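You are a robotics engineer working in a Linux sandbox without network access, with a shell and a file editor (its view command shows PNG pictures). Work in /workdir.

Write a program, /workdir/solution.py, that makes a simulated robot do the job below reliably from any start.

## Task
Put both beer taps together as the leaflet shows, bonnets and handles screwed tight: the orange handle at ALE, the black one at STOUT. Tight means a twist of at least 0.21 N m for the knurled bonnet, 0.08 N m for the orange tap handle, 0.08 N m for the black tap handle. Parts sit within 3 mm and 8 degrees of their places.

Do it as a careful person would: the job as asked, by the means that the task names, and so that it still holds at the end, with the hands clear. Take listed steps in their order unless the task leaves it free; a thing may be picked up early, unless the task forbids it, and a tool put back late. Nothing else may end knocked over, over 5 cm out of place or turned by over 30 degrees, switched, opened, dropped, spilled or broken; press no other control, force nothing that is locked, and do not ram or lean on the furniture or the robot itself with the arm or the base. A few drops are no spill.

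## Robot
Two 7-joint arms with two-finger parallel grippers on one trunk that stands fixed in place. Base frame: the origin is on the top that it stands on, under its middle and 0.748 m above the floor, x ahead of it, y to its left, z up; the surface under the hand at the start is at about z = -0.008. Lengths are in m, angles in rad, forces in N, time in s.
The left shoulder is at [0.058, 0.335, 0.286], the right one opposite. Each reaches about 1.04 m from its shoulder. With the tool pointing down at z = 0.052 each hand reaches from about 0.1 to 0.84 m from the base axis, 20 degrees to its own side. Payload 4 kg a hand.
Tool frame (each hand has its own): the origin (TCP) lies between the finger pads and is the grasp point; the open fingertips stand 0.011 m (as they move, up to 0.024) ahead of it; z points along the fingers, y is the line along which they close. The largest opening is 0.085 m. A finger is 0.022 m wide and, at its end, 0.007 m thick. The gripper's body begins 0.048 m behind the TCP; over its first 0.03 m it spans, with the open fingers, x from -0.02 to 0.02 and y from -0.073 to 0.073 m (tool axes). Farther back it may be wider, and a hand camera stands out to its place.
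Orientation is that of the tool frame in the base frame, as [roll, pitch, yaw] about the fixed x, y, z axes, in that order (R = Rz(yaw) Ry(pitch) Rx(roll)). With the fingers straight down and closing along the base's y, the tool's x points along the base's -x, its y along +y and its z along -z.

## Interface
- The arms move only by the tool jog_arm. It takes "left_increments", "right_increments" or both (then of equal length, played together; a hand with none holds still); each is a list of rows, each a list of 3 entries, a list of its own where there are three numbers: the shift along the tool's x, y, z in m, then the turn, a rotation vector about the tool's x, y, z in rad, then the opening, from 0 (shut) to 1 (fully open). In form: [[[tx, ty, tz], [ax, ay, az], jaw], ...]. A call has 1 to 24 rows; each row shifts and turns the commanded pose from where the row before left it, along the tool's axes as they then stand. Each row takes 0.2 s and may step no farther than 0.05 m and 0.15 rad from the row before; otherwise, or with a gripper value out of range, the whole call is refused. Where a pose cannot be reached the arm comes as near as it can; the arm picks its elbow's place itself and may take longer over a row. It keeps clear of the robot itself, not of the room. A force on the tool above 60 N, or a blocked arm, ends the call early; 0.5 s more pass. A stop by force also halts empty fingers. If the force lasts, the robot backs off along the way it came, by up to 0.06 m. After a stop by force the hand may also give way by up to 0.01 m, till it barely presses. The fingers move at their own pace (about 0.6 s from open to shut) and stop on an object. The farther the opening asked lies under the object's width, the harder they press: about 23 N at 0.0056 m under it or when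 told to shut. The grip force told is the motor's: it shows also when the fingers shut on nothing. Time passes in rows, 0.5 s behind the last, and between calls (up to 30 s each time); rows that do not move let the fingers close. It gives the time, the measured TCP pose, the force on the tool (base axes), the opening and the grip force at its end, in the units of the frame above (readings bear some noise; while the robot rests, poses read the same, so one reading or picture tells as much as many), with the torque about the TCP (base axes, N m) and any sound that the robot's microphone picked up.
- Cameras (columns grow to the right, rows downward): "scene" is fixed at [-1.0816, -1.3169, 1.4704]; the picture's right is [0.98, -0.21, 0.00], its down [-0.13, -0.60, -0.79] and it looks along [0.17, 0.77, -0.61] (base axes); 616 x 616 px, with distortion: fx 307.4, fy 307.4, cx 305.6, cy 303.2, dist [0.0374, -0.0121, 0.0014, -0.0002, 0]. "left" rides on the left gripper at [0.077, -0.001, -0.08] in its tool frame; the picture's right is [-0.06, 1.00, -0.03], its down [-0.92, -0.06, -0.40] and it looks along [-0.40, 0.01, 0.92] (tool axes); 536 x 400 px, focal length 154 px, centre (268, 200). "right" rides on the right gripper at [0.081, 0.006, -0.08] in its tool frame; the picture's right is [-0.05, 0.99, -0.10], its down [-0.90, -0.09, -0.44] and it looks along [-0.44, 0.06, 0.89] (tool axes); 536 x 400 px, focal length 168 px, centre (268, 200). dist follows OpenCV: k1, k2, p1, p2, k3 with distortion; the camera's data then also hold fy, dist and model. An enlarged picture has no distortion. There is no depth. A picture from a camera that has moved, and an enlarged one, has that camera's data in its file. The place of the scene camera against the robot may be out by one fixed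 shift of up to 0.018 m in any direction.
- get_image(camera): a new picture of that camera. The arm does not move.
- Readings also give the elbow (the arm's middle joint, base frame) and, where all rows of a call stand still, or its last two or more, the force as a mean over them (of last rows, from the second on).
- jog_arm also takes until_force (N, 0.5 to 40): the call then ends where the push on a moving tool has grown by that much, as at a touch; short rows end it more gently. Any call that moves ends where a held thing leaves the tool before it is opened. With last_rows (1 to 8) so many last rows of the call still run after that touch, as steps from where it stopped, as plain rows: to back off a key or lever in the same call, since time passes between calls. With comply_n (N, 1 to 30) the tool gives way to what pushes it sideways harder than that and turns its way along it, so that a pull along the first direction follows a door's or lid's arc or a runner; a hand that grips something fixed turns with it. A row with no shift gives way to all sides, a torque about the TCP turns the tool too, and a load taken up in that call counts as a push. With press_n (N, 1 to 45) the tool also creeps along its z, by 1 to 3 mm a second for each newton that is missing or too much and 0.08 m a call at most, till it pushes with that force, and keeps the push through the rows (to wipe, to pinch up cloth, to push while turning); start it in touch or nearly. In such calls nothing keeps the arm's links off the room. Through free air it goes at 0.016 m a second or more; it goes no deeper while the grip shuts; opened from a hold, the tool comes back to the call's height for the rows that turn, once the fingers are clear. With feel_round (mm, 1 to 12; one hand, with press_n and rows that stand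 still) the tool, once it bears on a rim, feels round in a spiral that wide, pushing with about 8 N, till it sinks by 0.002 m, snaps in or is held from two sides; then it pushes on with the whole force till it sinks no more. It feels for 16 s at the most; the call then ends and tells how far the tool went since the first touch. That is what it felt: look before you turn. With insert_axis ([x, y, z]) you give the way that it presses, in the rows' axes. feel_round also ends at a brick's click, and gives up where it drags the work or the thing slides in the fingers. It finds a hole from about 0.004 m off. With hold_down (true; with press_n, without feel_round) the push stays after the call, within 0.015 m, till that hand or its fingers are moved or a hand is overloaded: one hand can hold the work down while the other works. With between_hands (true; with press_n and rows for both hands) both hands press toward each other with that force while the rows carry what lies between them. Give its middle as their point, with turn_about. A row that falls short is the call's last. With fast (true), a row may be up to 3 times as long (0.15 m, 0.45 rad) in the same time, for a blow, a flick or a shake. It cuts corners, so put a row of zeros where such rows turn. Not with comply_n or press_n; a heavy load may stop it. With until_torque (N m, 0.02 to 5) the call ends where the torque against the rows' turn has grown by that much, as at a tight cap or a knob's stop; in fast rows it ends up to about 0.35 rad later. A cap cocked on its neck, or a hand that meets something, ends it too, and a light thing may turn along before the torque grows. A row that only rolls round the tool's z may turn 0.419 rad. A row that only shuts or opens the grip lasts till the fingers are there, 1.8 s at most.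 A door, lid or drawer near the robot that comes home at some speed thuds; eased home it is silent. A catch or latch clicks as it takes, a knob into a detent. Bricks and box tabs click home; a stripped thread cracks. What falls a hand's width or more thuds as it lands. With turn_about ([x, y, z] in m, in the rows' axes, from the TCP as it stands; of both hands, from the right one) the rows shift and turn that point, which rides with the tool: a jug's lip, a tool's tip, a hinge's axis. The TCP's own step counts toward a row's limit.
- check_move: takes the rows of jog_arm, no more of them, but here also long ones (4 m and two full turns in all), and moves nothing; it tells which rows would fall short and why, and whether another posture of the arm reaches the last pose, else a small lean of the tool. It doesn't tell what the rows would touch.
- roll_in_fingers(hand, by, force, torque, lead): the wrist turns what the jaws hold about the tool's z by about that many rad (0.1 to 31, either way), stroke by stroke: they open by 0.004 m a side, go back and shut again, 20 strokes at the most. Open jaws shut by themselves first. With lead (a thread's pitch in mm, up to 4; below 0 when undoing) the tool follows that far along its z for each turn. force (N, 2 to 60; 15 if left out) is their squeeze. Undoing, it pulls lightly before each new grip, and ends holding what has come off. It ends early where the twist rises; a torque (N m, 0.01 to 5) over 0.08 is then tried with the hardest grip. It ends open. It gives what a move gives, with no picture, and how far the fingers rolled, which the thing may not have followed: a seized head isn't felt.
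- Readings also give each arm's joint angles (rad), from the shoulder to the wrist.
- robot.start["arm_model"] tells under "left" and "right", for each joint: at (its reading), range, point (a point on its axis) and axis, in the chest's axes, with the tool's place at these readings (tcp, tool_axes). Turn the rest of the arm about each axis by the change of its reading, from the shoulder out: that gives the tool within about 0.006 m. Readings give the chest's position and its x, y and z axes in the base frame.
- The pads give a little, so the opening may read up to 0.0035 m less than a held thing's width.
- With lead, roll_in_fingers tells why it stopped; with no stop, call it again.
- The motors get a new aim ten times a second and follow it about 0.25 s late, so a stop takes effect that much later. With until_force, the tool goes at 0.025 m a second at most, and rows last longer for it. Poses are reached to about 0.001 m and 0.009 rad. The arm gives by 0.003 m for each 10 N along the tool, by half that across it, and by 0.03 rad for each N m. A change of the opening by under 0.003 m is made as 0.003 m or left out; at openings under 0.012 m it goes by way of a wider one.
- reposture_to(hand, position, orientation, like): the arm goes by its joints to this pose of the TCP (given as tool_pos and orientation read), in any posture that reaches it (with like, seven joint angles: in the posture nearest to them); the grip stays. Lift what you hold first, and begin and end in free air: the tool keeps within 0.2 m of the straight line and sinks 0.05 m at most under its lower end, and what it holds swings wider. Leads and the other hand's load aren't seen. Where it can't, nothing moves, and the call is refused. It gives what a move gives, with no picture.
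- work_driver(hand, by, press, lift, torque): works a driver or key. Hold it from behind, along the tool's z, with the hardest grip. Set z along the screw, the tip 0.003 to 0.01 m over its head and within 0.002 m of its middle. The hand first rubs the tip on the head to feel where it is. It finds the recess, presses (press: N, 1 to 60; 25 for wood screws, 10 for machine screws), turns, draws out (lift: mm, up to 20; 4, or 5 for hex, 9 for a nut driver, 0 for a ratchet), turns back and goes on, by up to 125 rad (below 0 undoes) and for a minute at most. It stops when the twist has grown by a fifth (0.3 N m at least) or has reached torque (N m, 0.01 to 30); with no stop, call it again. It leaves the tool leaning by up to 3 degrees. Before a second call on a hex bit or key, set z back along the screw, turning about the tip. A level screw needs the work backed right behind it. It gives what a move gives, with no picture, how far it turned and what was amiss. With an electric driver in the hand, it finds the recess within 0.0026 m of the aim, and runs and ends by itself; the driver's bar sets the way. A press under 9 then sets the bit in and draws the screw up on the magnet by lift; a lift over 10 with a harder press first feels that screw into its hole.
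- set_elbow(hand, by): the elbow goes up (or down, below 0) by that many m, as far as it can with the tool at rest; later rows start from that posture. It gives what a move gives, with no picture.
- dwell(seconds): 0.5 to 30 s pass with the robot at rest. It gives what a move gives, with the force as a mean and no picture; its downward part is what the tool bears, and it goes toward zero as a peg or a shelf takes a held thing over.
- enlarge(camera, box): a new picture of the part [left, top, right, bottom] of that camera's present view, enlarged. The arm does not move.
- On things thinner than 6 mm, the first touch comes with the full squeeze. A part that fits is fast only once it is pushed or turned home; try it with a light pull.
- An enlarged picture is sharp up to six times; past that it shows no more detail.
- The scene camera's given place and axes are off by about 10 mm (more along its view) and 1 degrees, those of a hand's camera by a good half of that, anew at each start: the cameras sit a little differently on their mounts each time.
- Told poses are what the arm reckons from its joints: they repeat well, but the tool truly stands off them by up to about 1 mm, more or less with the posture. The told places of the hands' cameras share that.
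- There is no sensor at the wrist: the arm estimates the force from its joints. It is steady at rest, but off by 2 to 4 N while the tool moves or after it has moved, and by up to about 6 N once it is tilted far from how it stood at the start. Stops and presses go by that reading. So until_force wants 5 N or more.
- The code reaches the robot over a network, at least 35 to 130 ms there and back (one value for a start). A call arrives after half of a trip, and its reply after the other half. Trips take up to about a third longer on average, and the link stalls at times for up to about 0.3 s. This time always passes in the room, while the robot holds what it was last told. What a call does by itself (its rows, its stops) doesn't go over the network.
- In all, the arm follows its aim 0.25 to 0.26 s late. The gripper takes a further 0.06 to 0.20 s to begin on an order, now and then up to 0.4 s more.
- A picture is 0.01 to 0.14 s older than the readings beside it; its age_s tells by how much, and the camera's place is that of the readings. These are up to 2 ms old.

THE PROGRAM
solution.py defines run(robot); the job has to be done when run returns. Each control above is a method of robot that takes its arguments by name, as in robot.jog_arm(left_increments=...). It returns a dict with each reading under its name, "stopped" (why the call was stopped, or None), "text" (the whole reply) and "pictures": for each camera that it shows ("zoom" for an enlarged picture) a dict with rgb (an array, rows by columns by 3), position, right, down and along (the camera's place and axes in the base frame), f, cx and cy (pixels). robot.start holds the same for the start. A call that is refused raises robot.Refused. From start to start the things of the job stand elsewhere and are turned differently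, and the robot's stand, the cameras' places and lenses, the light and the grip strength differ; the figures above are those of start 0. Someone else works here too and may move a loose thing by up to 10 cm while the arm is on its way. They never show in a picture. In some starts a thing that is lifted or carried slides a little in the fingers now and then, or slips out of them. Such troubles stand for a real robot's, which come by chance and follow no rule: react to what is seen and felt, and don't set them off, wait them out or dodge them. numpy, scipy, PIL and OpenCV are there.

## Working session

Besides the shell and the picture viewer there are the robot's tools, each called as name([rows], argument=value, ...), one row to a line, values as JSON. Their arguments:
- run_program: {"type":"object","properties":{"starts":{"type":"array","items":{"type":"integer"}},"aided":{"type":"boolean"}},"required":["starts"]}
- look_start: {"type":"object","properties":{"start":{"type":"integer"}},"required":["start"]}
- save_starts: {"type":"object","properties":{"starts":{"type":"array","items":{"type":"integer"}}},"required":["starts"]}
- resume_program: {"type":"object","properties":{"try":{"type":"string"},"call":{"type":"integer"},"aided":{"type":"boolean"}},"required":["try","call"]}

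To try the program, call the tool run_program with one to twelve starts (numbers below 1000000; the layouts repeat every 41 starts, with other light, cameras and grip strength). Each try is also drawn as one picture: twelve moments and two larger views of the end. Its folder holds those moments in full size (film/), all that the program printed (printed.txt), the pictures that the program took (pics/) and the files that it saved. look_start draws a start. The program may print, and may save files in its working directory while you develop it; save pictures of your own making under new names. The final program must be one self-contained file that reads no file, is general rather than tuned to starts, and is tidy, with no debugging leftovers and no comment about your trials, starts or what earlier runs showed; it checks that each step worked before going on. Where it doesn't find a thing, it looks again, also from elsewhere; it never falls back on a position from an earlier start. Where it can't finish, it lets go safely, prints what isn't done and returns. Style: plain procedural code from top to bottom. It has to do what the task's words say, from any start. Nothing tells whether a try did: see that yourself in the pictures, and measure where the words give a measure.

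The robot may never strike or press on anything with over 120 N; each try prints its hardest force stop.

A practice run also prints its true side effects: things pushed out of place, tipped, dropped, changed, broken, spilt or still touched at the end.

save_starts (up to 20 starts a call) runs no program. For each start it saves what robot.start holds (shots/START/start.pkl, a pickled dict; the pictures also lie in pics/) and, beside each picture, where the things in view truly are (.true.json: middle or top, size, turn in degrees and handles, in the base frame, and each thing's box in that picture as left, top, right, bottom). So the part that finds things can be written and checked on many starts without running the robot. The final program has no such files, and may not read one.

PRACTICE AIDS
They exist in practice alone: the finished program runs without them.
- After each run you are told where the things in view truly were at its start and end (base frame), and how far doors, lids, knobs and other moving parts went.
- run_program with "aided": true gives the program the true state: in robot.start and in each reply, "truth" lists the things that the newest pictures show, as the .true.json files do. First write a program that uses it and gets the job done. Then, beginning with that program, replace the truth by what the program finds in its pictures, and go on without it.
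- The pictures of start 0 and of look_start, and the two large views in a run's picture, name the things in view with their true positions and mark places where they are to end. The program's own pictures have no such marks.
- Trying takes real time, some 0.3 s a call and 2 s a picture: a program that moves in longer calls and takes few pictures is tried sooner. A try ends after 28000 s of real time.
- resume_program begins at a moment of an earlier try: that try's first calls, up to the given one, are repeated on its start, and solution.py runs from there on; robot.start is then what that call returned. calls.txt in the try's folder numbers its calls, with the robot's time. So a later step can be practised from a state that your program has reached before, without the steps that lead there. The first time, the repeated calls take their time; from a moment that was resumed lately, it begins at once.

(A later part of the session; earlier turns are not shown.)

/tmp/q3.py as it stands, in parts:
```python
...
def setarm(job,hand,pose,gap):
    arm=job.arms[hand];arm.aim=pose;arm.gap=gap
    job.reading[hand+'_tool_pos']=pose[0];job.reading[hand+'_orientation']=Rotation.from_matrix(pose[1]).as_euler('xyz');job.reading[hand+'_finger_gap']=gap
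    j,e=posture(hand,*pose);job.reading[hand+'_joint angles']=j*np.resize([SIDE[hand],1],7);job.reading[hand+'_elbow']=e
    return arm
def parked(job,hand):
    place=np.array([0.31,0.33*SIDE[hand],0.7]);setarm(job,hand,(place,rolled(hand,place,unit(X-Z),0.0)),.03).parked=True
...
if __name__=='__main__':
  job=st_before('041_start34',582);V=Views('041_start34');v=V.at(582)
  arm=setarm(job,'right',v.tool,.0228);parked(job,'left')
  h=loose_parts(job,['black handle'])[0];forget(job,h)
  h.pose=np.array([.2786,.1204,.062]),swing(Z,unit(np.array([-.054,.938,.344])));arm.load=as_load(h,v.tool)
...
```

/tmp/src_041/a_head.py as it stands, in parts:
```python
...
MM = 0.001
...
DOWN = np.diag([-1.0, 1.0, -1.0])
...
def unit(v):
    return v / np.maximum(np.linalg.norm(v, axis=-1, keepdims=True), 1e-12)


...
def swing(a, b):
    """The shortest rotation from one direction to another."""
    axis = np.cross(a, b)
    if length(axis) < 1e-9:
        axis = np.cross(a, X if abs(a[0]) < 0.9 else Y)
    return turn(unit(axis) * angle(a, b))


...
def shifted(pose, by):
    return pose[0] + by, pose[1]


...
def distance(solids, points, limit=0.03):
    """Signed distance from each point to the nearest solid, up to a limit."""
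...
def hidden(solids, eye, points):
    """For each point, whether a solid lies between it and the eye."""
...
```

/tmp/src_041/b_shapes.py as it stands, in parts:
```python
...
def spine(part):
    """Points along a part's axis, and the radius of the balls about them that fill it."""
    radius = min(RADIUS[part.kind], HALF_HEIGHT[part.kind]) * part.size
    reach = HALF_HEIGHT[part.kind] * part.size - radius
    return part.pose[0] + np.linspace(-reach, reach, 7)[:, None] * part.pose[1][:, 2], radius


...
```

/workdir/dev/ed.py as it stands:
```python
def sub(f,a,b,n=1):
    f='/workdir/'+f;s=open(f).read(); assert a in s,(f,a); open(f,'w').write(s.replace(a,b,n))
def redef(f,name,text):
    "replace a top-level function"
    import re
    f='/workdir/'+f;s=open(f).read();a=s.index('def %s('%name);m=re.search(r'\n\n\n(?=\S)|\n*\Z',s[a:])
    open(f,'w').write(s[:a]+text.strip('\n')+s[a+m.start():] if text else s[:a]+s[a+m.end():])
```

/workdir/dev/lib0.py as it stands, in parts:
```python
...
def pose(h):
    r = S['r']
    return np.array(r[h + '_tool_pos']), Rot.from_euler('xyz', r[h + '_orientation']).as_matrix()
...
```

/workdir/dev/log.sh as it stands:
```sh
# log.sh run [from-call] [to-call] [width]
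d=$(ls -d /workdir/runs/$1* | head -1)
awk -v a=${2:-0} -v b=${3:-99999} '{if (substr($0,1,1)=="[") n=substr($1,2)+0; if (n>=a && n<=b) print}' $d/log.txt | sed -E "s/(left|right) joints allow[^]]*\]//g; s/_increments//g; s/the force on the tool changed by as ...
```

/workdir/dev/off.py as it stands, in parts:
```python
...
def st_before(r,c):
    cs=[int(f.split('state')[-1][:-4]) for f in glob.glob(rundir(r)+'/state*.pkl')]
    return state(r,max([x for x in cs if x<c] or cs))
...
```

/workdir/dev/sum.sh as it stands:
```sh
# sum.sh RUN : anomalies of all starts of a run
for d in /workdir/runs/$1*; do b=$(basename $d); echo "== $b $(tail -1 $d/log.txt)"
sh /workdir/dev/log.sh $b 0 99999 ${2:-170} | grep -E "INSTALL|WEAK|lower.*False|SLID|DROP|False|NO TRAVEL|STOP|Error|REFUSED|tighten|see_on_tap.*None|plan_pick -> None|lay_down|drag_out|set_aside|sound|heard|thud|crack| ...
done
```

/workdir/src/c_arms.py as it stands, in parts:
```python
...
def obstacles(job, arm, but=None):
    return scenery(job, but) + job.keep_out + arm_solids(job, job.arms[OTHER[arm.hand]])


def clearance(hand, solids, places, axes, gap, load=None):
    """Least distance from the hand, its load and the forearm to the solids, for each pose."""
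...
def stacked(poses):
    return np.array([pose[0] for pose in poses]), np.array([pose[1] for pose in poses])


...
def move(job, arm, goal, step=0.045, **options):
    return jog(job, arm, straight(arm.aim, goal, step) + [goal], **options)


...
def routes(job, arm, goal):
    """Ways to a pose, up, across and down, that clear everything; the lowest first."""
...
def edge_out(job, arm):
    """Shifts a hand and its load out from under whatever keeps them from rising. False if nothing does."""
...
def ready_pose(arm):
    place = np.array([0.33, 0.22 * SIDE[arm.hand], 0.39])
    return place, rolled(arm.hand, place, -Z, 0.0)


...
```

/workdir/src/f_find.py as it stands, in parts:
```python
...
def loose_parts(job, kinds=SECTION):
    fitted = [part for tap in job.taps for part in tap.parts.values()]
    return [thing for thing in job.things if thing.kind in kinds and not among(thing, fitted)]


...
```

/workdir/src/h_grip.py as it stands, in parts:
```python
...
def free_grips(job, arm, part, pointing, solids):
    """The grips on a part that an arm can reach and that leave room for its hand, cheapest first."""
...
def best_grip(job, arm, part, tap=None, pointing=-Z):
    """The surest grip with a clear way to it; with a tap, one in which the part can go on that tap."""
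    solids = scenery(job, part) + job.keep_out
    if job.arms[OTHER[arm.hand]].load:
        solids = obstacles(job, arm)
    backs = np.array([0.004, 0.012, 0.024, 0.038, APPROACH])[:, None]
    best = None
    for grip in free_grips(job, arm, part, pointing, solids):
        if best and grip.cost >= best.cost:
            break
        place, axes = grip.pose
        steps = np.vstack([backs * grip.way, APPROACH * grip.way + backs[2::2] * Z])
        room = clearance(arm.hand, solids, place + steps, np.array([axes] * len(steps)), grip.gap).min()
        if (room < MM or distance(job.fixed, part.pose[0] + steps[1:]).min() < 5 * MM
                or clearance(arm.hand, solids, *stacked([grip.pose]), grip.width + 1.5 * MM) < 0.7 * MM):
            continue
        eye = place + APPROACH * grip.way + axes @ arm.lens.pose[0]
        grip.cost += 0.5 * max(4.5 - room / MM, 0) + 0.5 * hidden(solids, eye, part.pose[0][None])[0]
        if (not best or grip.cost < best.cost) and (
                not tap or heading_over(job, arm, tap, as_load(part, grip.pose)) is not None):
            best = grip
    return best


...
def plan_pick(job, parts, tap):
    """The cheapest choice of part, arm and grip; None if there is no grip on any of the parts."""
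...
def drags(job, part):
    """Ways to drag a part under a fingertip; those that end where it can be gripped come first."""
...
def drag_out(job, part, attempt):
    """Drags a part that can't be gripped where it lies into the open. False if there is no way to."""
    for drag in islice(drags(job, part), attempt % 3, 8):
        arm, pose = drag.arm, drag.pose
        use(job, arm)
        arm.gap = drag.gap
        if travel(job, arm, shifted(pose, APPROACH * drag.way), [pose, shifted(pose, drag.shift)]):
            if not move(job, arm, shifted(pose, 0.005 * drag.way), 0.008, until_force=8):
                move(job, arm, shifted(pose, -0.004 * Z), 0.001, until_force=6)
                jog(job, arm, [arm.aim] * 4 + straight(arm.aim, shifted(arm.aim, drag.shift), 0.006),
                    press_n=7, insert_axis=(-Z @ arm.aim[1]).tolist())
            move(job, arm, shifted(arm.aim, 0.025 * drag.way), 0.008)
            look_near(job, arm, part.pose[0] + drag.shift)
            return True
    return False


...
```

```bash
cd /workdir && python3 - <<'EOF'
import sys; sys.path.insert(0,'dev')
from ed import *
sub('src/h_grip.py','''        grip.cost += 0.5 * max(4.5 - room / MM, 0) + 0.5 * hidden(solids, eye, part.pose[0][None])[0]
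''','''        grip.cost += 0.5 * max(4.5 - room / MM, 0) + 0.5 * hidden(solids, eye, part.pose[0][None])[0]
        grip.cost += 0.3 * max(radius - distance(job.fixed, body[:, None] + steps[2:]).min(), 0) / MM
''')
sub('src/h_grip.py','''    best = None
    for grip in free_grips(''','''    (body, radius), best = spine(part), None
    for grip in free_grips(''')
EOF
cat > /tmp/q4.py <<'EOF'
import sys; sys.path.insert(0,'/tmp')
from q3 import *
job=st_before('041_start35',570);parked(job,'right');job.arms['left'].parked=False
h=loose_parts(job,['black handle'])[0];h.pose=np.array([.2506,.2051,.0129]),swing(Z,unit(np.array([.999,-.025,.039])))
setarm(job,'left',ready_pose(job.arms['left']),0)
for d in islice(drags(job,h),3):
    print(d.arm.hand,d.pose[0],d.shift,d.way)
    arm=setarm(job,d.arm.hand,shifted(d.pose,d.shift+.025*d.way),0)
    g=np.array([.3568,.1194,.3022]),DOWN
    print([round(1000*clearance('left',obstacles(job,arm),*stacked([shifted(arm.aim,z*Z)]),0)[0],1) for z in np.arange(0,.2,.015)])
    print(len(list(islice(routes(job,arm,g),3))),edge_out(job,arm),len(list(islice(routes(job,arm,g),3))))
job=st_before('041_start34',582);h=loose_parts(job,['black handle'])[0];p=plan_pick(job,[h],job.taps[1]);print(p.arm.hand,p.grip)
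EOF
python3 /tmp/q4.py
```

```text
left [0.2459 0.2076 0.0505] [-0.0125 -0.0217  0.    ] [0. 0. 1.]
[np.float64(6.2), np.float64(6.6), np.float64(6.3), np.float64(4.3), np.float64(4.4), np.float64(4.4), np.float64(8.8), np.float64(22.5), np.float64(26.0), np.float64(26.0), np.float64(26.0), np.float64(26.0), np.float64(26.0), np.float64(26.0)]
move by [-7.5    12.9904  0.    ]
0 True 3
left [0.2461 0.2079 0.0505] [-0.0217 -0.0125  0.    ] [0. 0. 1.]
[np.float64(7.3), np.float64(7.4), np.float64(5.5), np.float64(5.6), np.float64(3.5), np.float64(3.5), np.float64(3.6), np.float64(10.9), np.float64(21.8), np.float64(26.0), np.float64(26.0), np.float64(26.0), np.float64(26.0), np.float64(26.0)]
move by [-7.5    12.9904  0.    ]
0 True 3
left [0.25   0.2119 0.0502] [-0.    -0.025  0.   ] [0. 0. 1.]
[np.float64(-0.5), np.float64(-1.8), np.float64(-2.3), np.float64(-2.2), np.float64(-2.2), np.float64(-1.7), np.float64(12.7), np.float64(26.0), np.float64(26.0), np.float64(26.0), np.float64(26.0), np.float64(26.0), np.float64(26.0), np.float64(26.0)]
move by [60.6218 35.      0.    ]
0 True 3
right namespace(pose=(array([0.2916, 0.1098, 0.0288]), array([[ 0.0217,  0.9997, -0.0122],
       [ 0.8716, -0.0249, -0.4895],
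       [-0.4897, -0.    , -0.8719]])), width=np.float64(0.022330993659878715), gap=np.float64(0.029330993659878714), way=array([0.0122, 0.4895, 0.8719]), cost=np.float64(5.737093417765934))
```

```bash
cd /workdir && python3 - <<'EOF'
import sys; sys.path.insert(0,'dev')
from ed import *
sub('src/h_grip.py','move(job, arm, shifted(arm.aim, 0.025 * drag.way), 0.008)','move(job, arm, shifted(arm.aim, 0.012 * drag.way), 0.008)')
EOF
grep -n "def edge_out" src/c_arms.py; grep -n "body\[:, None\] + steps\[2" src/h_grip.py; sed -i 's/| uniq | awk/| awk '"'"'!\/NO TRAVEL\/ || !s[$1 $6]++'"'"' | uniq | awk/' dev/sum.sh; sh dev/sum.sh 041_start35 | wc -l; sh dev/build.sh dev/spy.py dev/full.py
```

```text
229:def edge_out(job, arm):
109:        grip.cost += 0.3 * max(radius - distance(job.fixed, body[:, None] + steps[2:]).min(), 0) / MM
17
2164 solution.py
```

run_program(starts=[21,62,75,76,50,51,52,53,54,55,56,57])

```text
start 21: the program ran to its end; ended at 1202 s after 584 calls; force stops 0; side effects: none; picture: runs/042_start21/film.png
truly, at the start (base frame, m): tap lever middle [0.321, 0.253, 0.034], turned 120.0 degrees; bearing washer middle [0.267, 0.233, 0.026], turned 136.0 degrees; tap lever middle [0.244, -0.259, 0.034], turned 92.0 degrees; bearing washer middle [0.187, -0.252, 0.026], turned 101.0 degrees; brass collar middle [0.383, -0.252, 0.003], turned -135.0 degrees; knurled bonnet middle [0.186, 0.137, 0.007], turned 35.0 degrees; orange tap handle middle [0.23, -0.36, 0.027], turned 108.0 degrees; knurled bonnet middle [0.212, -0.188, 0.007], turned -122.0 degrees; black tap handle middle [0.47, 0.12, 0.01], turned -16.0 degrees; tap leaflet middle [0.539, -0.174, 0.139], turned -89.0 degrees; drying board middle [0.317,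 0.202, 0.013], turned -60.0 degrees; drying board middle [0.218, -0.303, 0.013], turned -88.0 degrees
truly, at the end (base frame, m): brass collar middle [0.268, -0.004, 0.097], turned 172.0 degrees; tap lever middle [0.267, -0.114, 0.088], turned 86.0 degrees; bearing washer middle [0.268, -0.004, 0.086], turned 107.0 degrees; brass collar middle [0.267, -0.113, 0.097], turned -116.0 degrees; knurled bonnet middle [0.267, -0.004, 0.084], turned -160.0 degrees; orange tap handle middle [0.268, -0.004, 0.152], turned 117.0 degrees; knurled bonnet middle [0.267, -0.113, 0.084], turned 70.0 degrees; black tap handle middle [0.267, -0.114, 0.152], turned 144.0 degrees; tap leaflet middle [0.539, -0.174, 0.139], turned -89.0 degrees; drying board middle [0.218, -0.303, 0.013], turned -88.0 degrees
ALE is put together.
STOUT is put together.

start 62: the program ran to its end; ended at 1311 s after 648 calls; force stops 0; side effects: none; picture: runs/042_start62/film.png
truly, at the start (base frame, m): tap lever middle [0.321, 0.253, 0.034], turned 120.0 degrees; bearing washer middle [0.267, 0.233, 0.026], turned 136.0 degrees; tap lever middle [0.244, -0.259, 0.034], turned 92.0 degrees; bearing washer middle [0.187, -0.252, 0.026], turned 101.0 degrees; brass collar middle [0.383, -0.252, 0.003], turned -135.0 degrees; knurled bonnet middle [0.186, 0.137, 0.007], turned 35.0 degrees; orange tap handle middle [0.23, -0.36, 0.027], turned 108.0 degrees; knurled bonnet middle [0.212, -0.187, 0.007], turned -122.0 degrees; black tap handle middle [0.47, 0.12, 0.01], turned -16.0 degrees; tap leaflet middle [0.539, -0.174, 0.139], turned -89.0 degrees; drying board middle [0.317, 0.202, 0.013], turned -60.0 degrees; drying board middle [0.218, -0.303, 0.013],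 turned -88.0 degrees
truly, at the end (base frame, m): brass collar middle [0.267, -0.113, 0.097], turned -178.0 degrees; tap lever middle [0.267, -0.113, 0.088], turned 86.0 degrees; bearing washer middle [0.267, -0.004, 0.086], turned 94.0 degrees; brass collar middle [0.268, -0.004, 0.097], turned -95.0 degrees; knurled bonnet middle [0.267, -0.004, 0.084], turned -175.0 degrees; orange tap handle middle [0.267, -0.004, 0.152], turned 107.0 degrees; knurled bonnet middle [0.267, -0.113, 0.084], turned 57.0 degrees; black tap handle middle [0.267, -0.113, 0.152], turned 137.0 degrees; tap leaflet middle [0.539, -0.174, 0.139], turned -89.0 degrees; drying board middle [0.218, -0.303, 0.013], turned -88.0 degrees
ALE is put together.
STOUT is put together.

start 75: the program ran to its end; ended at 1265 s after 629 calls; force stops 0; side effects: none; picture: runs/042_start75/film.png
truly, at the start (base frame, m): brass collar middle [0.372, -0.076, 0.0], turned 40.0 degrees; tap lever middle [0.363, 0.29, 0.032], turned 63.0 degrees; bearing washer middle [0.314, 0.327, 0.023], turned -132.0 degrees; knurled bonnet middle [0.178, 0.228, 0.003], turned 37.0 degrees; orange tap handle middle [0.428, 0.202, 0.007], turned 175.0 degrees; black tap handle middle [0.291, 0.1, 0.011], turned -2.0 degrees; tap leaflet middle [0.542, -0.107, 0.123], turned -94.0 degrees; drying board middle [0.316, 0.264, 0.01], turned -117.0 degrees; drying board middle [0.205, -0.225, 0.01], turned 84.0 degrees
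truly, at the end (base frame, m): tap lever middle [0.27, -0.059, 0.088], turned -94.0 degrees; bearing washer middle [0.27, -0.06, 0.087], turned 92.0 degrees; brass collar middle [0.272, 0.056, 0.098], turned 36.0 degrees; brass collar middle [0.271, -0.059, 0.098], turned -114.0 degrees; knurled bonnet middle [0.27, -0.059, 0.085], turned -39.0 degrees; orange tap handle middle [0.272, 0.056, 0.156], turned 8.0 degrees; knurled bonnet middle [0.272, 0.056, 0.085], turned -91.0 degrees; black tap handle middle [0.27, -0.059, 0.156], turned 110.0 degrees; drying board middle [0.315, 0.264, 0.01], turned -117.0 degrees
ALE is put together.
STOUT is put together.

start 76: the program ran to its end; ended at 1561 s after 732 calls; force stops 0; side effects: none; picture: runs/042_start76/film.png
truly, at the start (base frame, m): tap lever middle [0.297, 0.357, 0.038], turned 94.0 degrees; bearing washer middle [0.235, 0.363, 0.029], turned 95.0 degrees; brass collar middle [0.336, -0.035, 0.005], turned 54.0 degrees; tap lever middle [0.257, -0.115, 0.038], turned 86.0 degrees; bearing washer middle [0.196, -0.101, 0.029], turned -91.0 degrees; brass collar middle [0.31, -0.171, 0.005], turned 173.0 degrees; knurled bonnet middle [0.156, 0.195, 0.009], turned 149.0 degrees; orange tap handle middle [0.262, -0.335, 0.012], turned -89.0 degrees; knurled bonnet middle [0.206, -0.211, 0.027], turned 50.0 degrees; black tap handle middle [0.252, 0.207, 0.012], turned 85.0 degrees; tap leaflet middle [0.488, 0.039, 0.128], turned -95.0 degrees; drying board middle [0.223, -0.159, 0.015], turned -94.0 degrees; drying board middle [0.27, 0.309, 0.015], turned -86.0 degrees
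truly, at the end (base frame, m): brass collar middle [0.239, -0.012, 0.106], turned 82.0 degrees; tap lever middle [0.242, 0.108, 0.096], turned 84.0 degrees; bearing washer middle [0.242, 0.107, 0.095], turned -64.0 degrees; brass collar middle [0.242, 0.108, 0.106], turned 162.0 degrees; knurled bonnet middle [0.242, 0.108, 0.092], turned -98.0 degrees; orange tap handle middle [0.242, 0.107, 0.166], turned 14.0 degrees; knurled bonnet middle [0.239, -0.011, 0.092], turned 151.0 degrees; black tap handle middle [0.239, -0.011, 0.166], turned -83.0 degrees; tap leaflet middle [0.488, 0.039, 0.128], turned -95.0 degrees; drying board middle [0.27, 0.309, 0.015], turned -86.0 degrees
ALE is put together.
STOUT is put together.

start 50: the program ran to its end; ended at 1301 s after 634 calls; force stops 0; side effects: none; picture: runs/042_start50/film.png
truly, at the start (base frame, m): tap lever middle [0.252, 0.222, 0.036], turned 88.0 degrees; bearing washer middle [0.191, 0.235, 0.027], turned 70.0 degrees; brass collar middle [0.243, 0.338, 0.003], turned -93.0 degrees; tap lever middle [0.339, -0.227, 0.036], turned 80.0 degrees; bearing washer middle [0.281, -0.207, 0.027], turned 74.0 degrees; brass collar middle [0.375, -0.096, 0.003], turned 122.0 degrees; knurled bonnet middle [0.175, 0.192, 0.025], turned -28.0 degrees; orange tap handle middle [0.383, -0.407, 0.01], turned -4.0 degrees; knurled bonnet middle [0.197, -0.355, 0.007], turned 162.0 degrees; black tap handle middle [0.376, 0.155, 0.011], turned 60.0 degrees; tap leaflet middle [0.565, -0.048, 0.135], turned -82.0 degrees; drying board middle [0.302, -0.267, 0.014], turned -100.0 degrees; drying board middle [0.22, 0.178, 0.014], turned -92.0 degrees
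truly, at the end (base frame, m): brass collar middle [0.272, -0.099, 0.103], turned -125.0 degrees; tap lever middle [0.265, 0.019, 0.094], turned 90.0 degrees; bearing washer middle [0.265, 0.018, 0.092], turned 106.0 degrees; brass collar middle [0.265, 0.019, 0.103], turned 146.0 degrees; knurled bonnet middle [0.265, 0.019, 0.09], turned 84.0 degrees; orange tap handle middle [0.265, 0.019, 0.163], turned -139.0 degrees; knurled bonnet middle [0.272, -0.098, 0.09], turned 163.0 degrees; black tap handle middle [0.273, -0.098, 0.163], turned 128.0 degrees; drying board middle [0.302, -0.267, 0.014], turned -100.0 degrees; tap leaflet middle [0.565, -0.048, 0.135], turned -82.0 degrees
ALE is put together.
STOUT is put together.

start 51: the program ran to its end; ended at 1292 s after 628 calls; force stops 0; side effects: none; picture: runs/042_start51/film.png
truly, at the start (base frame, m): tap lever middle [0.303, 0.174, 0.034], turned 98.0 degrees; bearing washer middle [0.247, 0.176, 0.026], turned -71.0 degrees; brass collar middle [0.382, 0.274, 0.004], turned -47.0 degrees; tap lever middle [0.257, -0.319, 0.034], turned -100.0 degrees; bearing washer middle [0.203, -0.302, 0.026], turned 88.0 degrees; brass collar middle [0.317, -0.256, 0.004], turned -175.0 degrees; knurled bonnet middle [0.157, 0.238, 0.008], turned -121.0 degrees; orange tap handle middle [0.253, -0.38, 0.028], turned 113.0 degrees; knurled bonnet middle [0.234, -0.215, 0.008], turned 177.0 degrees; black tap handle middle [0.32, 0.113, 0.065], turned -177.0 degrees; tap leaflet middle [0.553, 0.004, 0.13], turned -92.0 degrees; drying board middle [0.281, 0.129, 0.014], turned -82.0 degrees
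truly, at the end (base frame, m): brass collar middle [0.242, -0.122, 0.096], turned -104.0 degrees; tap lever middle [0.242, -0.123, 0.087], turned -100.0 degrees; bearing washer middle [0.243, -0.122, 0.086], turned 99.0 degrees; brass collar middle [0.254, -0.015, 0.096], turned -161.0 degrees; knurled bonnet middle [0.242, -0.123, 0.084], turned 132.0 degrees; orange tap handle middle [0.254, -0.015, 0.151], turned -131.0 degrees; knurled bonnet middle [0.254, -0.015, 0.084], turned 112.0 degrees; black tap handle middle [0.242, -0.123, 0.151], turned -133.0 degrees; drying board middle [0.223, -0.357, 0.014], turned -98.0 degrees; tap leaflet middle [0.553, 0.004, 0.13], turned -92.0 degrees
ALE is put together.
STOUT is put together.

start 52: the program ran to its end; ended at 1161 s after 596 calls; force stops 0; side effects: none; picture: runs/042_start52/film.png
truly, at the start (base frame, m): tap lever middle [0.325, 0.304, 0.029], turned 59.0 degrees; bearing washer middle [0.281, 0.342, 0.021], turned 60.0 degrees; brass collar middle [0.164, 0.322, -0.002], turned -58.0 degrees; tap lever middle [0.391, -0.138, 0.029], turned 94.0 degrees; bearing washer middle [0.332, -0.134, 0.021], turned -89.0 degrees; brass collar middle [0.188, -0.113, -0.002], turned -161.0 degrees; knurled bonnet middle [0.224, 0.24, 0.019], turned -29.0 degrees; orange tap handle middle [0.414, -0.326, 0.005], turned -6.0 degrees; knurled bonnet middle [0.237, -0.279, 0.001], turned 178.0 degrees; black tap handle middle [0.331, 0.169, 0.005], turned 104.0 degrees; drying board middle [0.278, 0.281, 0.008], turned -121.0 degrees; tap leaflet middle [0.607, 0.108, 0.136], turned -79.0 degrees; drying board middle [0.366, -0.185, 0.008], turned -85.0 degrees
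truly, at the end (base frame, m): brass collar middle [0.308, -0.033, 0.093], turned -112.0 degrees; tap lever middle [0.296, 0.079, 0.084], turned 93.0 degrees; bearing washer middle [0.296, 0.078, 0.083], turned -70.0 degrees; brass collar middle [0.296, 0.079, 0.093], turned -144.0 degrees; knurled bonnet middle [0.295, 0.078, 0.08], turned 99.0 degrees; orange tap handle middle [0.296, 0.079, 0.15], turned -97.0 degrees; knurled bonnet middle [0.308, -0.033, 0.08], turned -4.0 degrees; black tap handle middle [0.308, -0.033, 0.15], turned -36.0 degrees; drying board middle [0.366, -0.185, 0.008], turned -85.0 degrees
ALE is put together.
STOUT is put together.

start 53: the program ran to its end; ended at 1238 s after 598 calls; force stops 0; side effects: none; picture: runs/042_start53/film.png
truly, at the start (base frame, m): tap lever middle [0.304, 0.372, 0.029], turned 83.0 degrees; bearing washer middle [0.246, 0.388, 0.021], turned 67.0 degrees; brass collar middle [0.264, 0.016, 0.003], turned 149.0 degrees; tap lever middle [0.43, -0.187, 0.029], turned 82.0 degrees; bearing washer middle [0.373, -0.169, 0.021], turned 81.0 degrees; brass collar middle [0.405, -0.113, -0.002], turned 35.0 degrees; knurled bonnet middle [0.208, 0.168, 0.001], turned 53.0 degrees; orange tap handle middle [0.425, -0.362, 0.013], turned -141.0 degrees; knurled bonnet middle [0.23, -0.198, 0.001], turned 83.0 degrees; black tap handle middle [0.275, 0.204, 0.004], turned -43.0 degrees; tap leaflet middle [0.612, 0.132, 0.116], turned -79.0 degrees; drying board middle [0.394, -0.227, 0.008], turned -98.0 degrees; drying board middle [0.269, 0.331, 0.008], turned -97.0 degrees
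truly, at the end (base frame, m): brass collar middle [0.301, -0.01, 0.095], turned 127.0 degrees; tap lever middle [0.288, 0.103, 0.085], turned 93.0 degrees; bearing washer middle [0.288, 0.103, 0.084], turned 115.0 degrees; knurled bonnet middle [0.301, -0.01, 0.082], turned 177.0 degrees; orange tap handle middle [0.288, 0.103, 0.153], turned -20.0 degrees; knurled bonnet middle [0.287, 0.103, 0.082], turned -134.0 degrees; black tap handle middle [0.301, -0.011, 0.153], turned -30.0 degrees; drying board middle [0.269, 0.331, 0.008], turned -97.0 degrees; tap leaflet middle [0.612, 0.132, 0.116], turned -79.0 degrees
ALE is put together.
STOUT is put together.

start 54: the program ran to its end; ended at 1212 s after 601 calls; force stops 0; side effects: none; picture: runs/042_start54/film.png
truly, at the start (base frame, m): tap lever middle [0.308, 0.244, 0.026], turned 97.0 degrees; bearing washer middle [0.251, 0.247, 0.018], turned 108.0 degrees; brass collar middle [0.219, 0.127, -0.004], turned -20.0 degrees; tap lever middle [0.41, -0.205, 0.026], turned 100.0 degrees; bearing washer middle [0.353, -0.205, 0.018], turned -93.0 degrees; brass collar middle [0.228, -0.303, -0.004], turned 123.0 degrees; knurled bonnet middle [0.332, 0.15, 0.016], turned 33.0 degrees; orange tap handle middle [0.437, -0.388, 0.002], turned -57.0 degrees; knurled bonnet middle [0.344, -0.311, 0.016], turned 71.0 degrees; black tap handle middle [0.423, 0.107, 0.002], turned 26.0 degrees; tap leaflet middle [0.618, -0.062, 0.128], turned -84.0 degrees; drying board middle [0.389, -0.251, 0.005], turned -80.0 degrees; drying board middle [0.285, 0.199, 0.005], turned -83.0 degrees
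truly, at the end (base frame, m): tap lever middle [0.307, 0.01, 0.079], turned 93.0 degrees; bearing washer middle [0.306, 0.01, 0.078], turned -70.0 degrees; brass collar middle [0.319, -0.098, 0.088], turned 138.0 degrees; knurled bonnet middle [0.306, 0.01, 0.076], turned -66.0 degrees; orange tap handle middle [0.307, 0.01, 0.143], turned 110.0 degrees; knurled bonnet middle [0.319, -0.098, 0.076], turned 18.0 degrees; black tap handle middle [0.319, -0.098, 0.143], turned 67.0 degrees; drying board middle [0.389, -0.251, 0.005], turned -80.0 degrees; tap leaflet middle [0.618, -0.062, 0.128], turned -84.0 degrees
ALE is put together.
STOUT is put together.

start 55: the program ran to its end; ended at 1365 s after 656 calls; force stops 0; side effects: none; picture: runs/042_start55/film.png
truly, at the start (base frame, m): tap lever middle [0.344, 0.337, 0.029], turned 91.0 degrees; bearing washer middle [0.288, 0.351, 0.021], turned -88.0 degrees; tap lever middle [0.283, -0.165, 0.029], turned 87.0 degrees; bearing washer middle [0.227, -0.152, 0.021], turned -84.0 degrees; brass collar middle [0.276, -0.216, 0.015], turned -124.0 degrees; orange tap handle middle [0.285, -0.331, 0.013], turned -152.0 degrees; knurled bonnet middle [0.151, -0.294, 0.002], turned 72.0 degrees; black tap handle middle [0.384, 0.154, 0.005], turned 128.0 degrees; tap leaflet middle [0.533, 0.145, 0.131], turned -84.0 degrees; drying board middle [0.313, 0.297, 0.008], turned -94.0 degrees; drying board middle [0.252, -0.206, 0.008], turned -93.0 degrees
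truly, at the end (base frame, m): brass collar middle [0.241, 0.11, 0.092], turned -82.0 degrees; tap lever middle [0.241, 0.11, 0.083], turned 84.0 degrees; bearing washer middle [0.241, 0.109, 0.082], turned -39.0 degrees; brass collar middle [0.237, -0.001, 0.092], turned -116.0 degrees; knurled bonnet middle [0.237, -0.001, 0.08], turned 23.0 degrees; orange tap handle middle [0.241, 0.11, 0.148], turned 118.0 degrees; knurled bonnet middle [0.241, 0.11, 0.08], turned -68.0 degrees; black tap handle middle [0.237, -0.001, 0.148], turned 73.0 degrees; drying board middle [0.252, -0.206, 0.008], turned -93.0 degrees
ALE is put together.
STOUT is put together.

start 56: the program ran to its end; ended at 1277 s after 619 calls; force stops 0; side effects: none; picture: runs/042_start56/film.png
truly, at the start (base frame, m): tap lever middle [0.343, -0.224, 0.034], turned -65.0 degrees; bearing washer middle [0.399, -0.209, 0.026], turned 125.0 degrees; brass collar middle [0.414, 0.035, 0.003], turned -43.0 degrees; tap lever middle [0.312, 0.246, 0.034], turned -85.0 degrees; bearing washer middle [0.369, 0.241, 0.026], turned -80.0 degrees; brass collar middle [0.341, 0.297, 0.02], turned -100.0 degrees; knurled bonnet middle [0.188, 0.255, 0.007], turned -151.0 degrees; orange tap handle middle [0.353, -0.374, 0.01], turned -158.0 degrees; knurled bonnet middle [0.269, -0.324, 0.007], turned 72.0 degrees; black tap handle middle [0.312, 0.178, 0.01], turned -56.0 degrees; tap leaflet middle [0.592, 0.076, 0.135], turned -101.0 degrees; drying board middle [0.351, -0.174, 0.013], turned 115.0 degrees; drying board middle [0.336, 0.291, 0.013], turned 95.0 degrees
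truly, at the end (base frame, m): tap lever middle [0.311, 0.086, 0.087], turned -90.0 degrees; brass collar middle [0.31, 0.086, 0.096], turned 7.0 degrees; bearing washer middle [0.31, 0.087, 0.086], turned -120.0 degrees; brass collar middle [0.318, -0.023, 0.096], turned -179.0 degrees; knurled bonnet middle [0.311, 0.086, 0.084], turned -176.0 degrees; orange tap handle middle [0.311, 0.086, 0.151], turned 148.0 degrees; knurled bonnet middle [0.318, -0.023, 0.084], turned 122.0 degrees; black tap handle middle [0.318, -0.023, 0.151], turned -110.0 degrees; drying board middle [0.351, -0.174, 0.013], turned 115.0 degrees
ALE is put together.
STOUT is put together.

start 57: the program ran to its end; ended at 1236 s after 630 calls; force stops 0; side effects: none; picture: runs/042_start57/film.png
truly, at the start (base frame, m): tap lever middle [0.276, 0.262, 0.033], turned 63.0 degrees; bearing washer middle [0.229, 0.297, 0.025], turned 60.0 degrees; brass collar middle [0.415, -0.056, 0.003], turned -129.0 degrees; tap lever middle [0.357, -0.25, 0.033], turned 110.0 degrees; bearing washer middle [0.301, -0.26, 0.025], turned 97.0 degrees; brass collar middle [0.213, -0.154, 0.003], turned 109.0 degrees; knurled bonnet middle [0.174, 0.248, 0.023], turned 77.0 degrees; orange tap handle middle [0.329, -0.439, 0.009], turned -55.0 degrees; knurled bonnet middle [0.203, -0.207, 0.006], turned 73.0 degrees; black tap handle middle [0.189, 0.098, 0.01], turned -120.0 degrees; tap leaflet middle [0.588, -0.109, 0.131], turned -100.0 degrees; drying board middle [0.345, -0.3, 0.012], turned -70.0 degrees; drying board middle [0.231, 0.237, 0.012], turned -117.0 degrees
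truly, at the end (base frame, m): brass collar middle [0.307, 0.017, 0.096], turned -117.0 degrees; tap lever middle [0.307, 0.017, 0.087], turned 80.0 degrees; bearing washer middle [0.308, 0.017, 0.086], turned 92.0 degrees; brass collar middle [0.295, -0.092, 0.096], turned 132.0 degrees; knurled bonnet middle [0.307, 0.017, 0.084], turned -125.0 degrees; orange tap handle middle [0.307, 0.017, 0.152], turned -95.0 degrees; knurled bonnet middle [0.295, -0.092, 0.084], turned -62.0 degrees; black tap handle middle [0.295, -0.092, 0.152], turned -67.0 degrees; drying board middle [0.232, 0.237, 0.012], turned -117.0 degrees
ALE is put together.
STOUT is put together.
```

```bash
cd /workdir; rm -rf /tmp/src_042; cp -r src /tmp/src_042; cat src/*.py > dev/good_042.py; sh dev/sum.sh 042 150 | grep -v "STOP twist start_thread\|^  #"
```

```text
== 042_start21 [584 1202 cpu97] CHECKPOINT 584 end
[542 1034] fit line_up lever moved [ 0.8 -1.2 0. ] score 0.30 seen 0.40 WEAK
 [.3 .22 .13 .04 .16 .29] grip 31 [.28 .22 .1 .08 .19 .39] grip 32 [.15 .15] grip 32 [.12 .15 .19] grip 32
== 042_start50 [634 1301 cpu114] CHECKPOINT 634 end
[155 233] > fit_load -> <lever p [252.4 222.2 68.7] z [0. 0.009 1. ] score 0.69 seen 0.7> moved [ 0.5 -0.1 21.5] turn 0 SLID
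[249 363] . {right: 24} p [0.2311, 0.0851, 0.1531] F [-1.2, -0.3, -0.9] M [0.18, -0.3, -0.05] gap 0.0 23.9 el9 | heard: thud stopped in row 14 (right 
[249 363] > STOP travel travel stopped in row 14 (right hand): the held thing left the tool
[249 363] > line_up right ALE [0. 0. 0.] -> False (<bonnet p [ 0.2 -0.4 19.4] z [ 0.011 -0.006 -1. ] score 0.68 seen 1.0>, rise 42.9)
[263 376] > see_on_tap right ALE bonnet -> None None
[357 586] > NO TRAVEL grasp left [ 0.2203 -0.3464 0.132 ] [ 0.1975 -0.3549 0.0822] [ 0. -0. -1.]
[357 586] > grasp -> False 
[376 611] > fit_load -> <bonnet p [273.6 -98.9 164.5] z [0.007 0.017 1. ] score 0.69 seen 0.8> moved [-0.2 -0.3 3.2] turn 1 SLID
 [.22 .03 .28 .4] grip 31 [.45 .34] grip 30 [.2 .2] grip 31 [.49 .39] grip 30
== 042_start51 [628 1292 cpu139] CHECKPOINT 628 end
 [.38 .3] grip 40 [.43 .21 .19 .16 .36] grip 40 [.12 .24 .15] grip 40 [.12 .14 .13] grip 40
== 042_start52 [596 1161 cpu94] CHECKPOINT 596 end
 [.39 .23 .14 .35] grip 44 [.04 .49 .44] grip 44 [.08 .22 .13] grip 44 [.12 .14 .2] grip 44
== 042_start53 [598 1238 cpu104] CHECKPOINT 598 end
[551 1076] > lower left STOUT -> False 
 [.36 .45] grip 35 [.16 .39 .42] grip 35 [.09 .15 .13] grip 35 [.11 .19 .21] grip 35
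== 042_start54 [601 1212 cpu100] CHECKPOINT 601 end
[487 856] fit line_up lever moved [0. 1.1 0. ] score 0.33 seen 0.37 WEAK
 [.2 .17 .0 .25 .2 .18 .14 .03 .15 .31 .19 .12 .08] grip 31 [.15 .23 .22 .12 .01 .27 .22 .16 .14 .04 .23 .31] grip 31 [.3 .39] grip 31 [.05 .13 .16] grip 30
== 042_start55 [656 1365 cpu160] CHECKPOINT 656 end
[243 367] > NO TRAVEL grasp left [ 0.1684 -0.1706 0.1269] [ 0.1534 -0.2834 0.0773] [-0.029 -0.1419 -0.9895]
[243 367] > grasp -> False 
[253 381] > NO TRAVEL grasp left [ 0.2443 -0.2164 0.1254] [ 0.1531 -0.2824 0.0759] [-0.0215 -0.163 -0.9864]
[253 381] > grasp -> False 
[277 404] > inspect left <bonnet p [ 150.5 -294.3 15.9] z [-0.014 0.248 0.969] score 0.66 seen 1.9> -> False 
[283 429] > NO TRAVEL grasp left [ 0.1691 -0.1716 0.1242] [ 0.1655 -0.3 0.0769] [-0.1821 0.0763 -0.9803]
[283 429] > grasp -> False 
 [.34 .2 .25 .12 .2 .34] grip 31 [.16 .11 .25 .36 .31] grip 30 [.14 .16] grip 30 [.2 .17] grip 31
== 042_start56 [619 1277 cpu96] CHECKPOINT 619 end
[378 712] > lower left ALE -> False 
[387 722] > lower left ALE -> False 
[393 730] > lower left ALE -> False 
[435 782] > lower left STOUT -> False 
[573 1102] > lower right STOUT -> False 
 [.33 .22 .14 .08 .16 .41] grip 37 [.22 .04 .19 .42 .33] grip 37 [.13 .18] grip 37 [.12 .18 .14] grip 37
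== 042_start57 [630 1236 cpu94] CHECKPOINT 630 end
[417 746] > lower right ALE -> False 
 [.01 -.01 .12 .22 .17 .15 .05 .1 .29 .18 .18 .04 .07] grip 25 [.19 .17 .1 .02 .2 .26 .14 .13 .01 .17 .22 .17 .11] grip 25 [.16 .14] grip 25 [.16 .18] grip 25
== 042_start62 [648 1311 cpu132] CHECKPOINT 648 end
[496 828] > plan_pick -> None 
 [.28 .21 .19 .11 .02 .25 .26] grip 24 [.14 .28 .22 .13 .1 .06 .17 .23 .16 .06 .06 .29] grip 24 [.16 .16] grip 24 [.09 .14 .19] grip 25
== 042_start75 [629 1264 cpu145] CHECKPOINT 629 end
[362 662] > NO TRAVEL grasp left [ 0.2201 -0.344 0.128 ] [ 0.1872 -0.3469 0.0756] [-0. -0. -1.]
[362 662] > grasp -> False 
[368 672] > NO TRAVEL grasp left [ 0.1742 -0.2258 0.1276] [ 0.1872 -0.3469 0.0759] [ 0. 0. -1.]
[368 672] > grasp -> False 
[521 1001] > fit_load -> <black handle p [279.5 126.4 54.5] z [-0.003 0.999 0.048] score 0.40 seen 1.0> moved [ 1.6 -0.1 2.5] turn 3 SLID
[524 1006] > fit_load -> <black handle p [329.4 -1.2 376.7] z [0.002 0.481 0.877] score 0.45 seen 1.0> moved [-2.6 -0.1 2.2] turn 0 SLID
[530 1018] > hand_over right STOUT -> False 
[535 1033] > lay_down right -> None 
 [.18 .12 -.03 .27 .29] grip 33 [.14 .05 .5 .39] grip 32 [.2 .28] grip 33 [.15 .18] grip 33
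== 042_start76 [732 1561 cpu187] CHECKPOINT 732 end
[245 381] > grasp -> False 
[270 420] > fit_load -> <bonnet p [241.6 106.5 167.1] z [0.007 0.004 1. ] score 0.65 seen 0.8> moved [-0.1 0.3 3.6] turn 1 SLID
[357 612] > inspect left <bonnet p [ 206.2 -210.6 27.3] z [-0. 0. 1.] score 0.60 seen 3.8> -> False 
[538 979] > lower right ALE -> False 
[579 1160] > plan_pick -> None 
[589 1180] > plan_pick -> None 
[614 1221] > drag_out <black handle p [251.9 207.1 13. ] z [ 0.999 -0.021 0.044] score 0.56 seen 4.1> 0 -> True 
[614 1221] > plan_pick -> None 
[621 1243] > plan_pick -> None 
[646 1280] > drag_out <black handle p [250.5 205.7 11.9] z [ 1. -0.014 0.021] score 0.56 seen 4.1> 1 -> True 
[670 1339] > fit_load -> <black handle p [329.2 3.4 378.7] z [0.007 0.757 0.654] score 0.57 seen 0.8> moved [-0.5 0.1 2.6] turn 4 SLID
 [.17 .24 .18 .12 .19 .38 .24 .14 .12 .25 .38] grip 30 [.23 .09 .21 .21 .37 .19 .15 .02 .26] grip 30 [.15 .18] grip 30 [.09 .14 .18] grip 30
```

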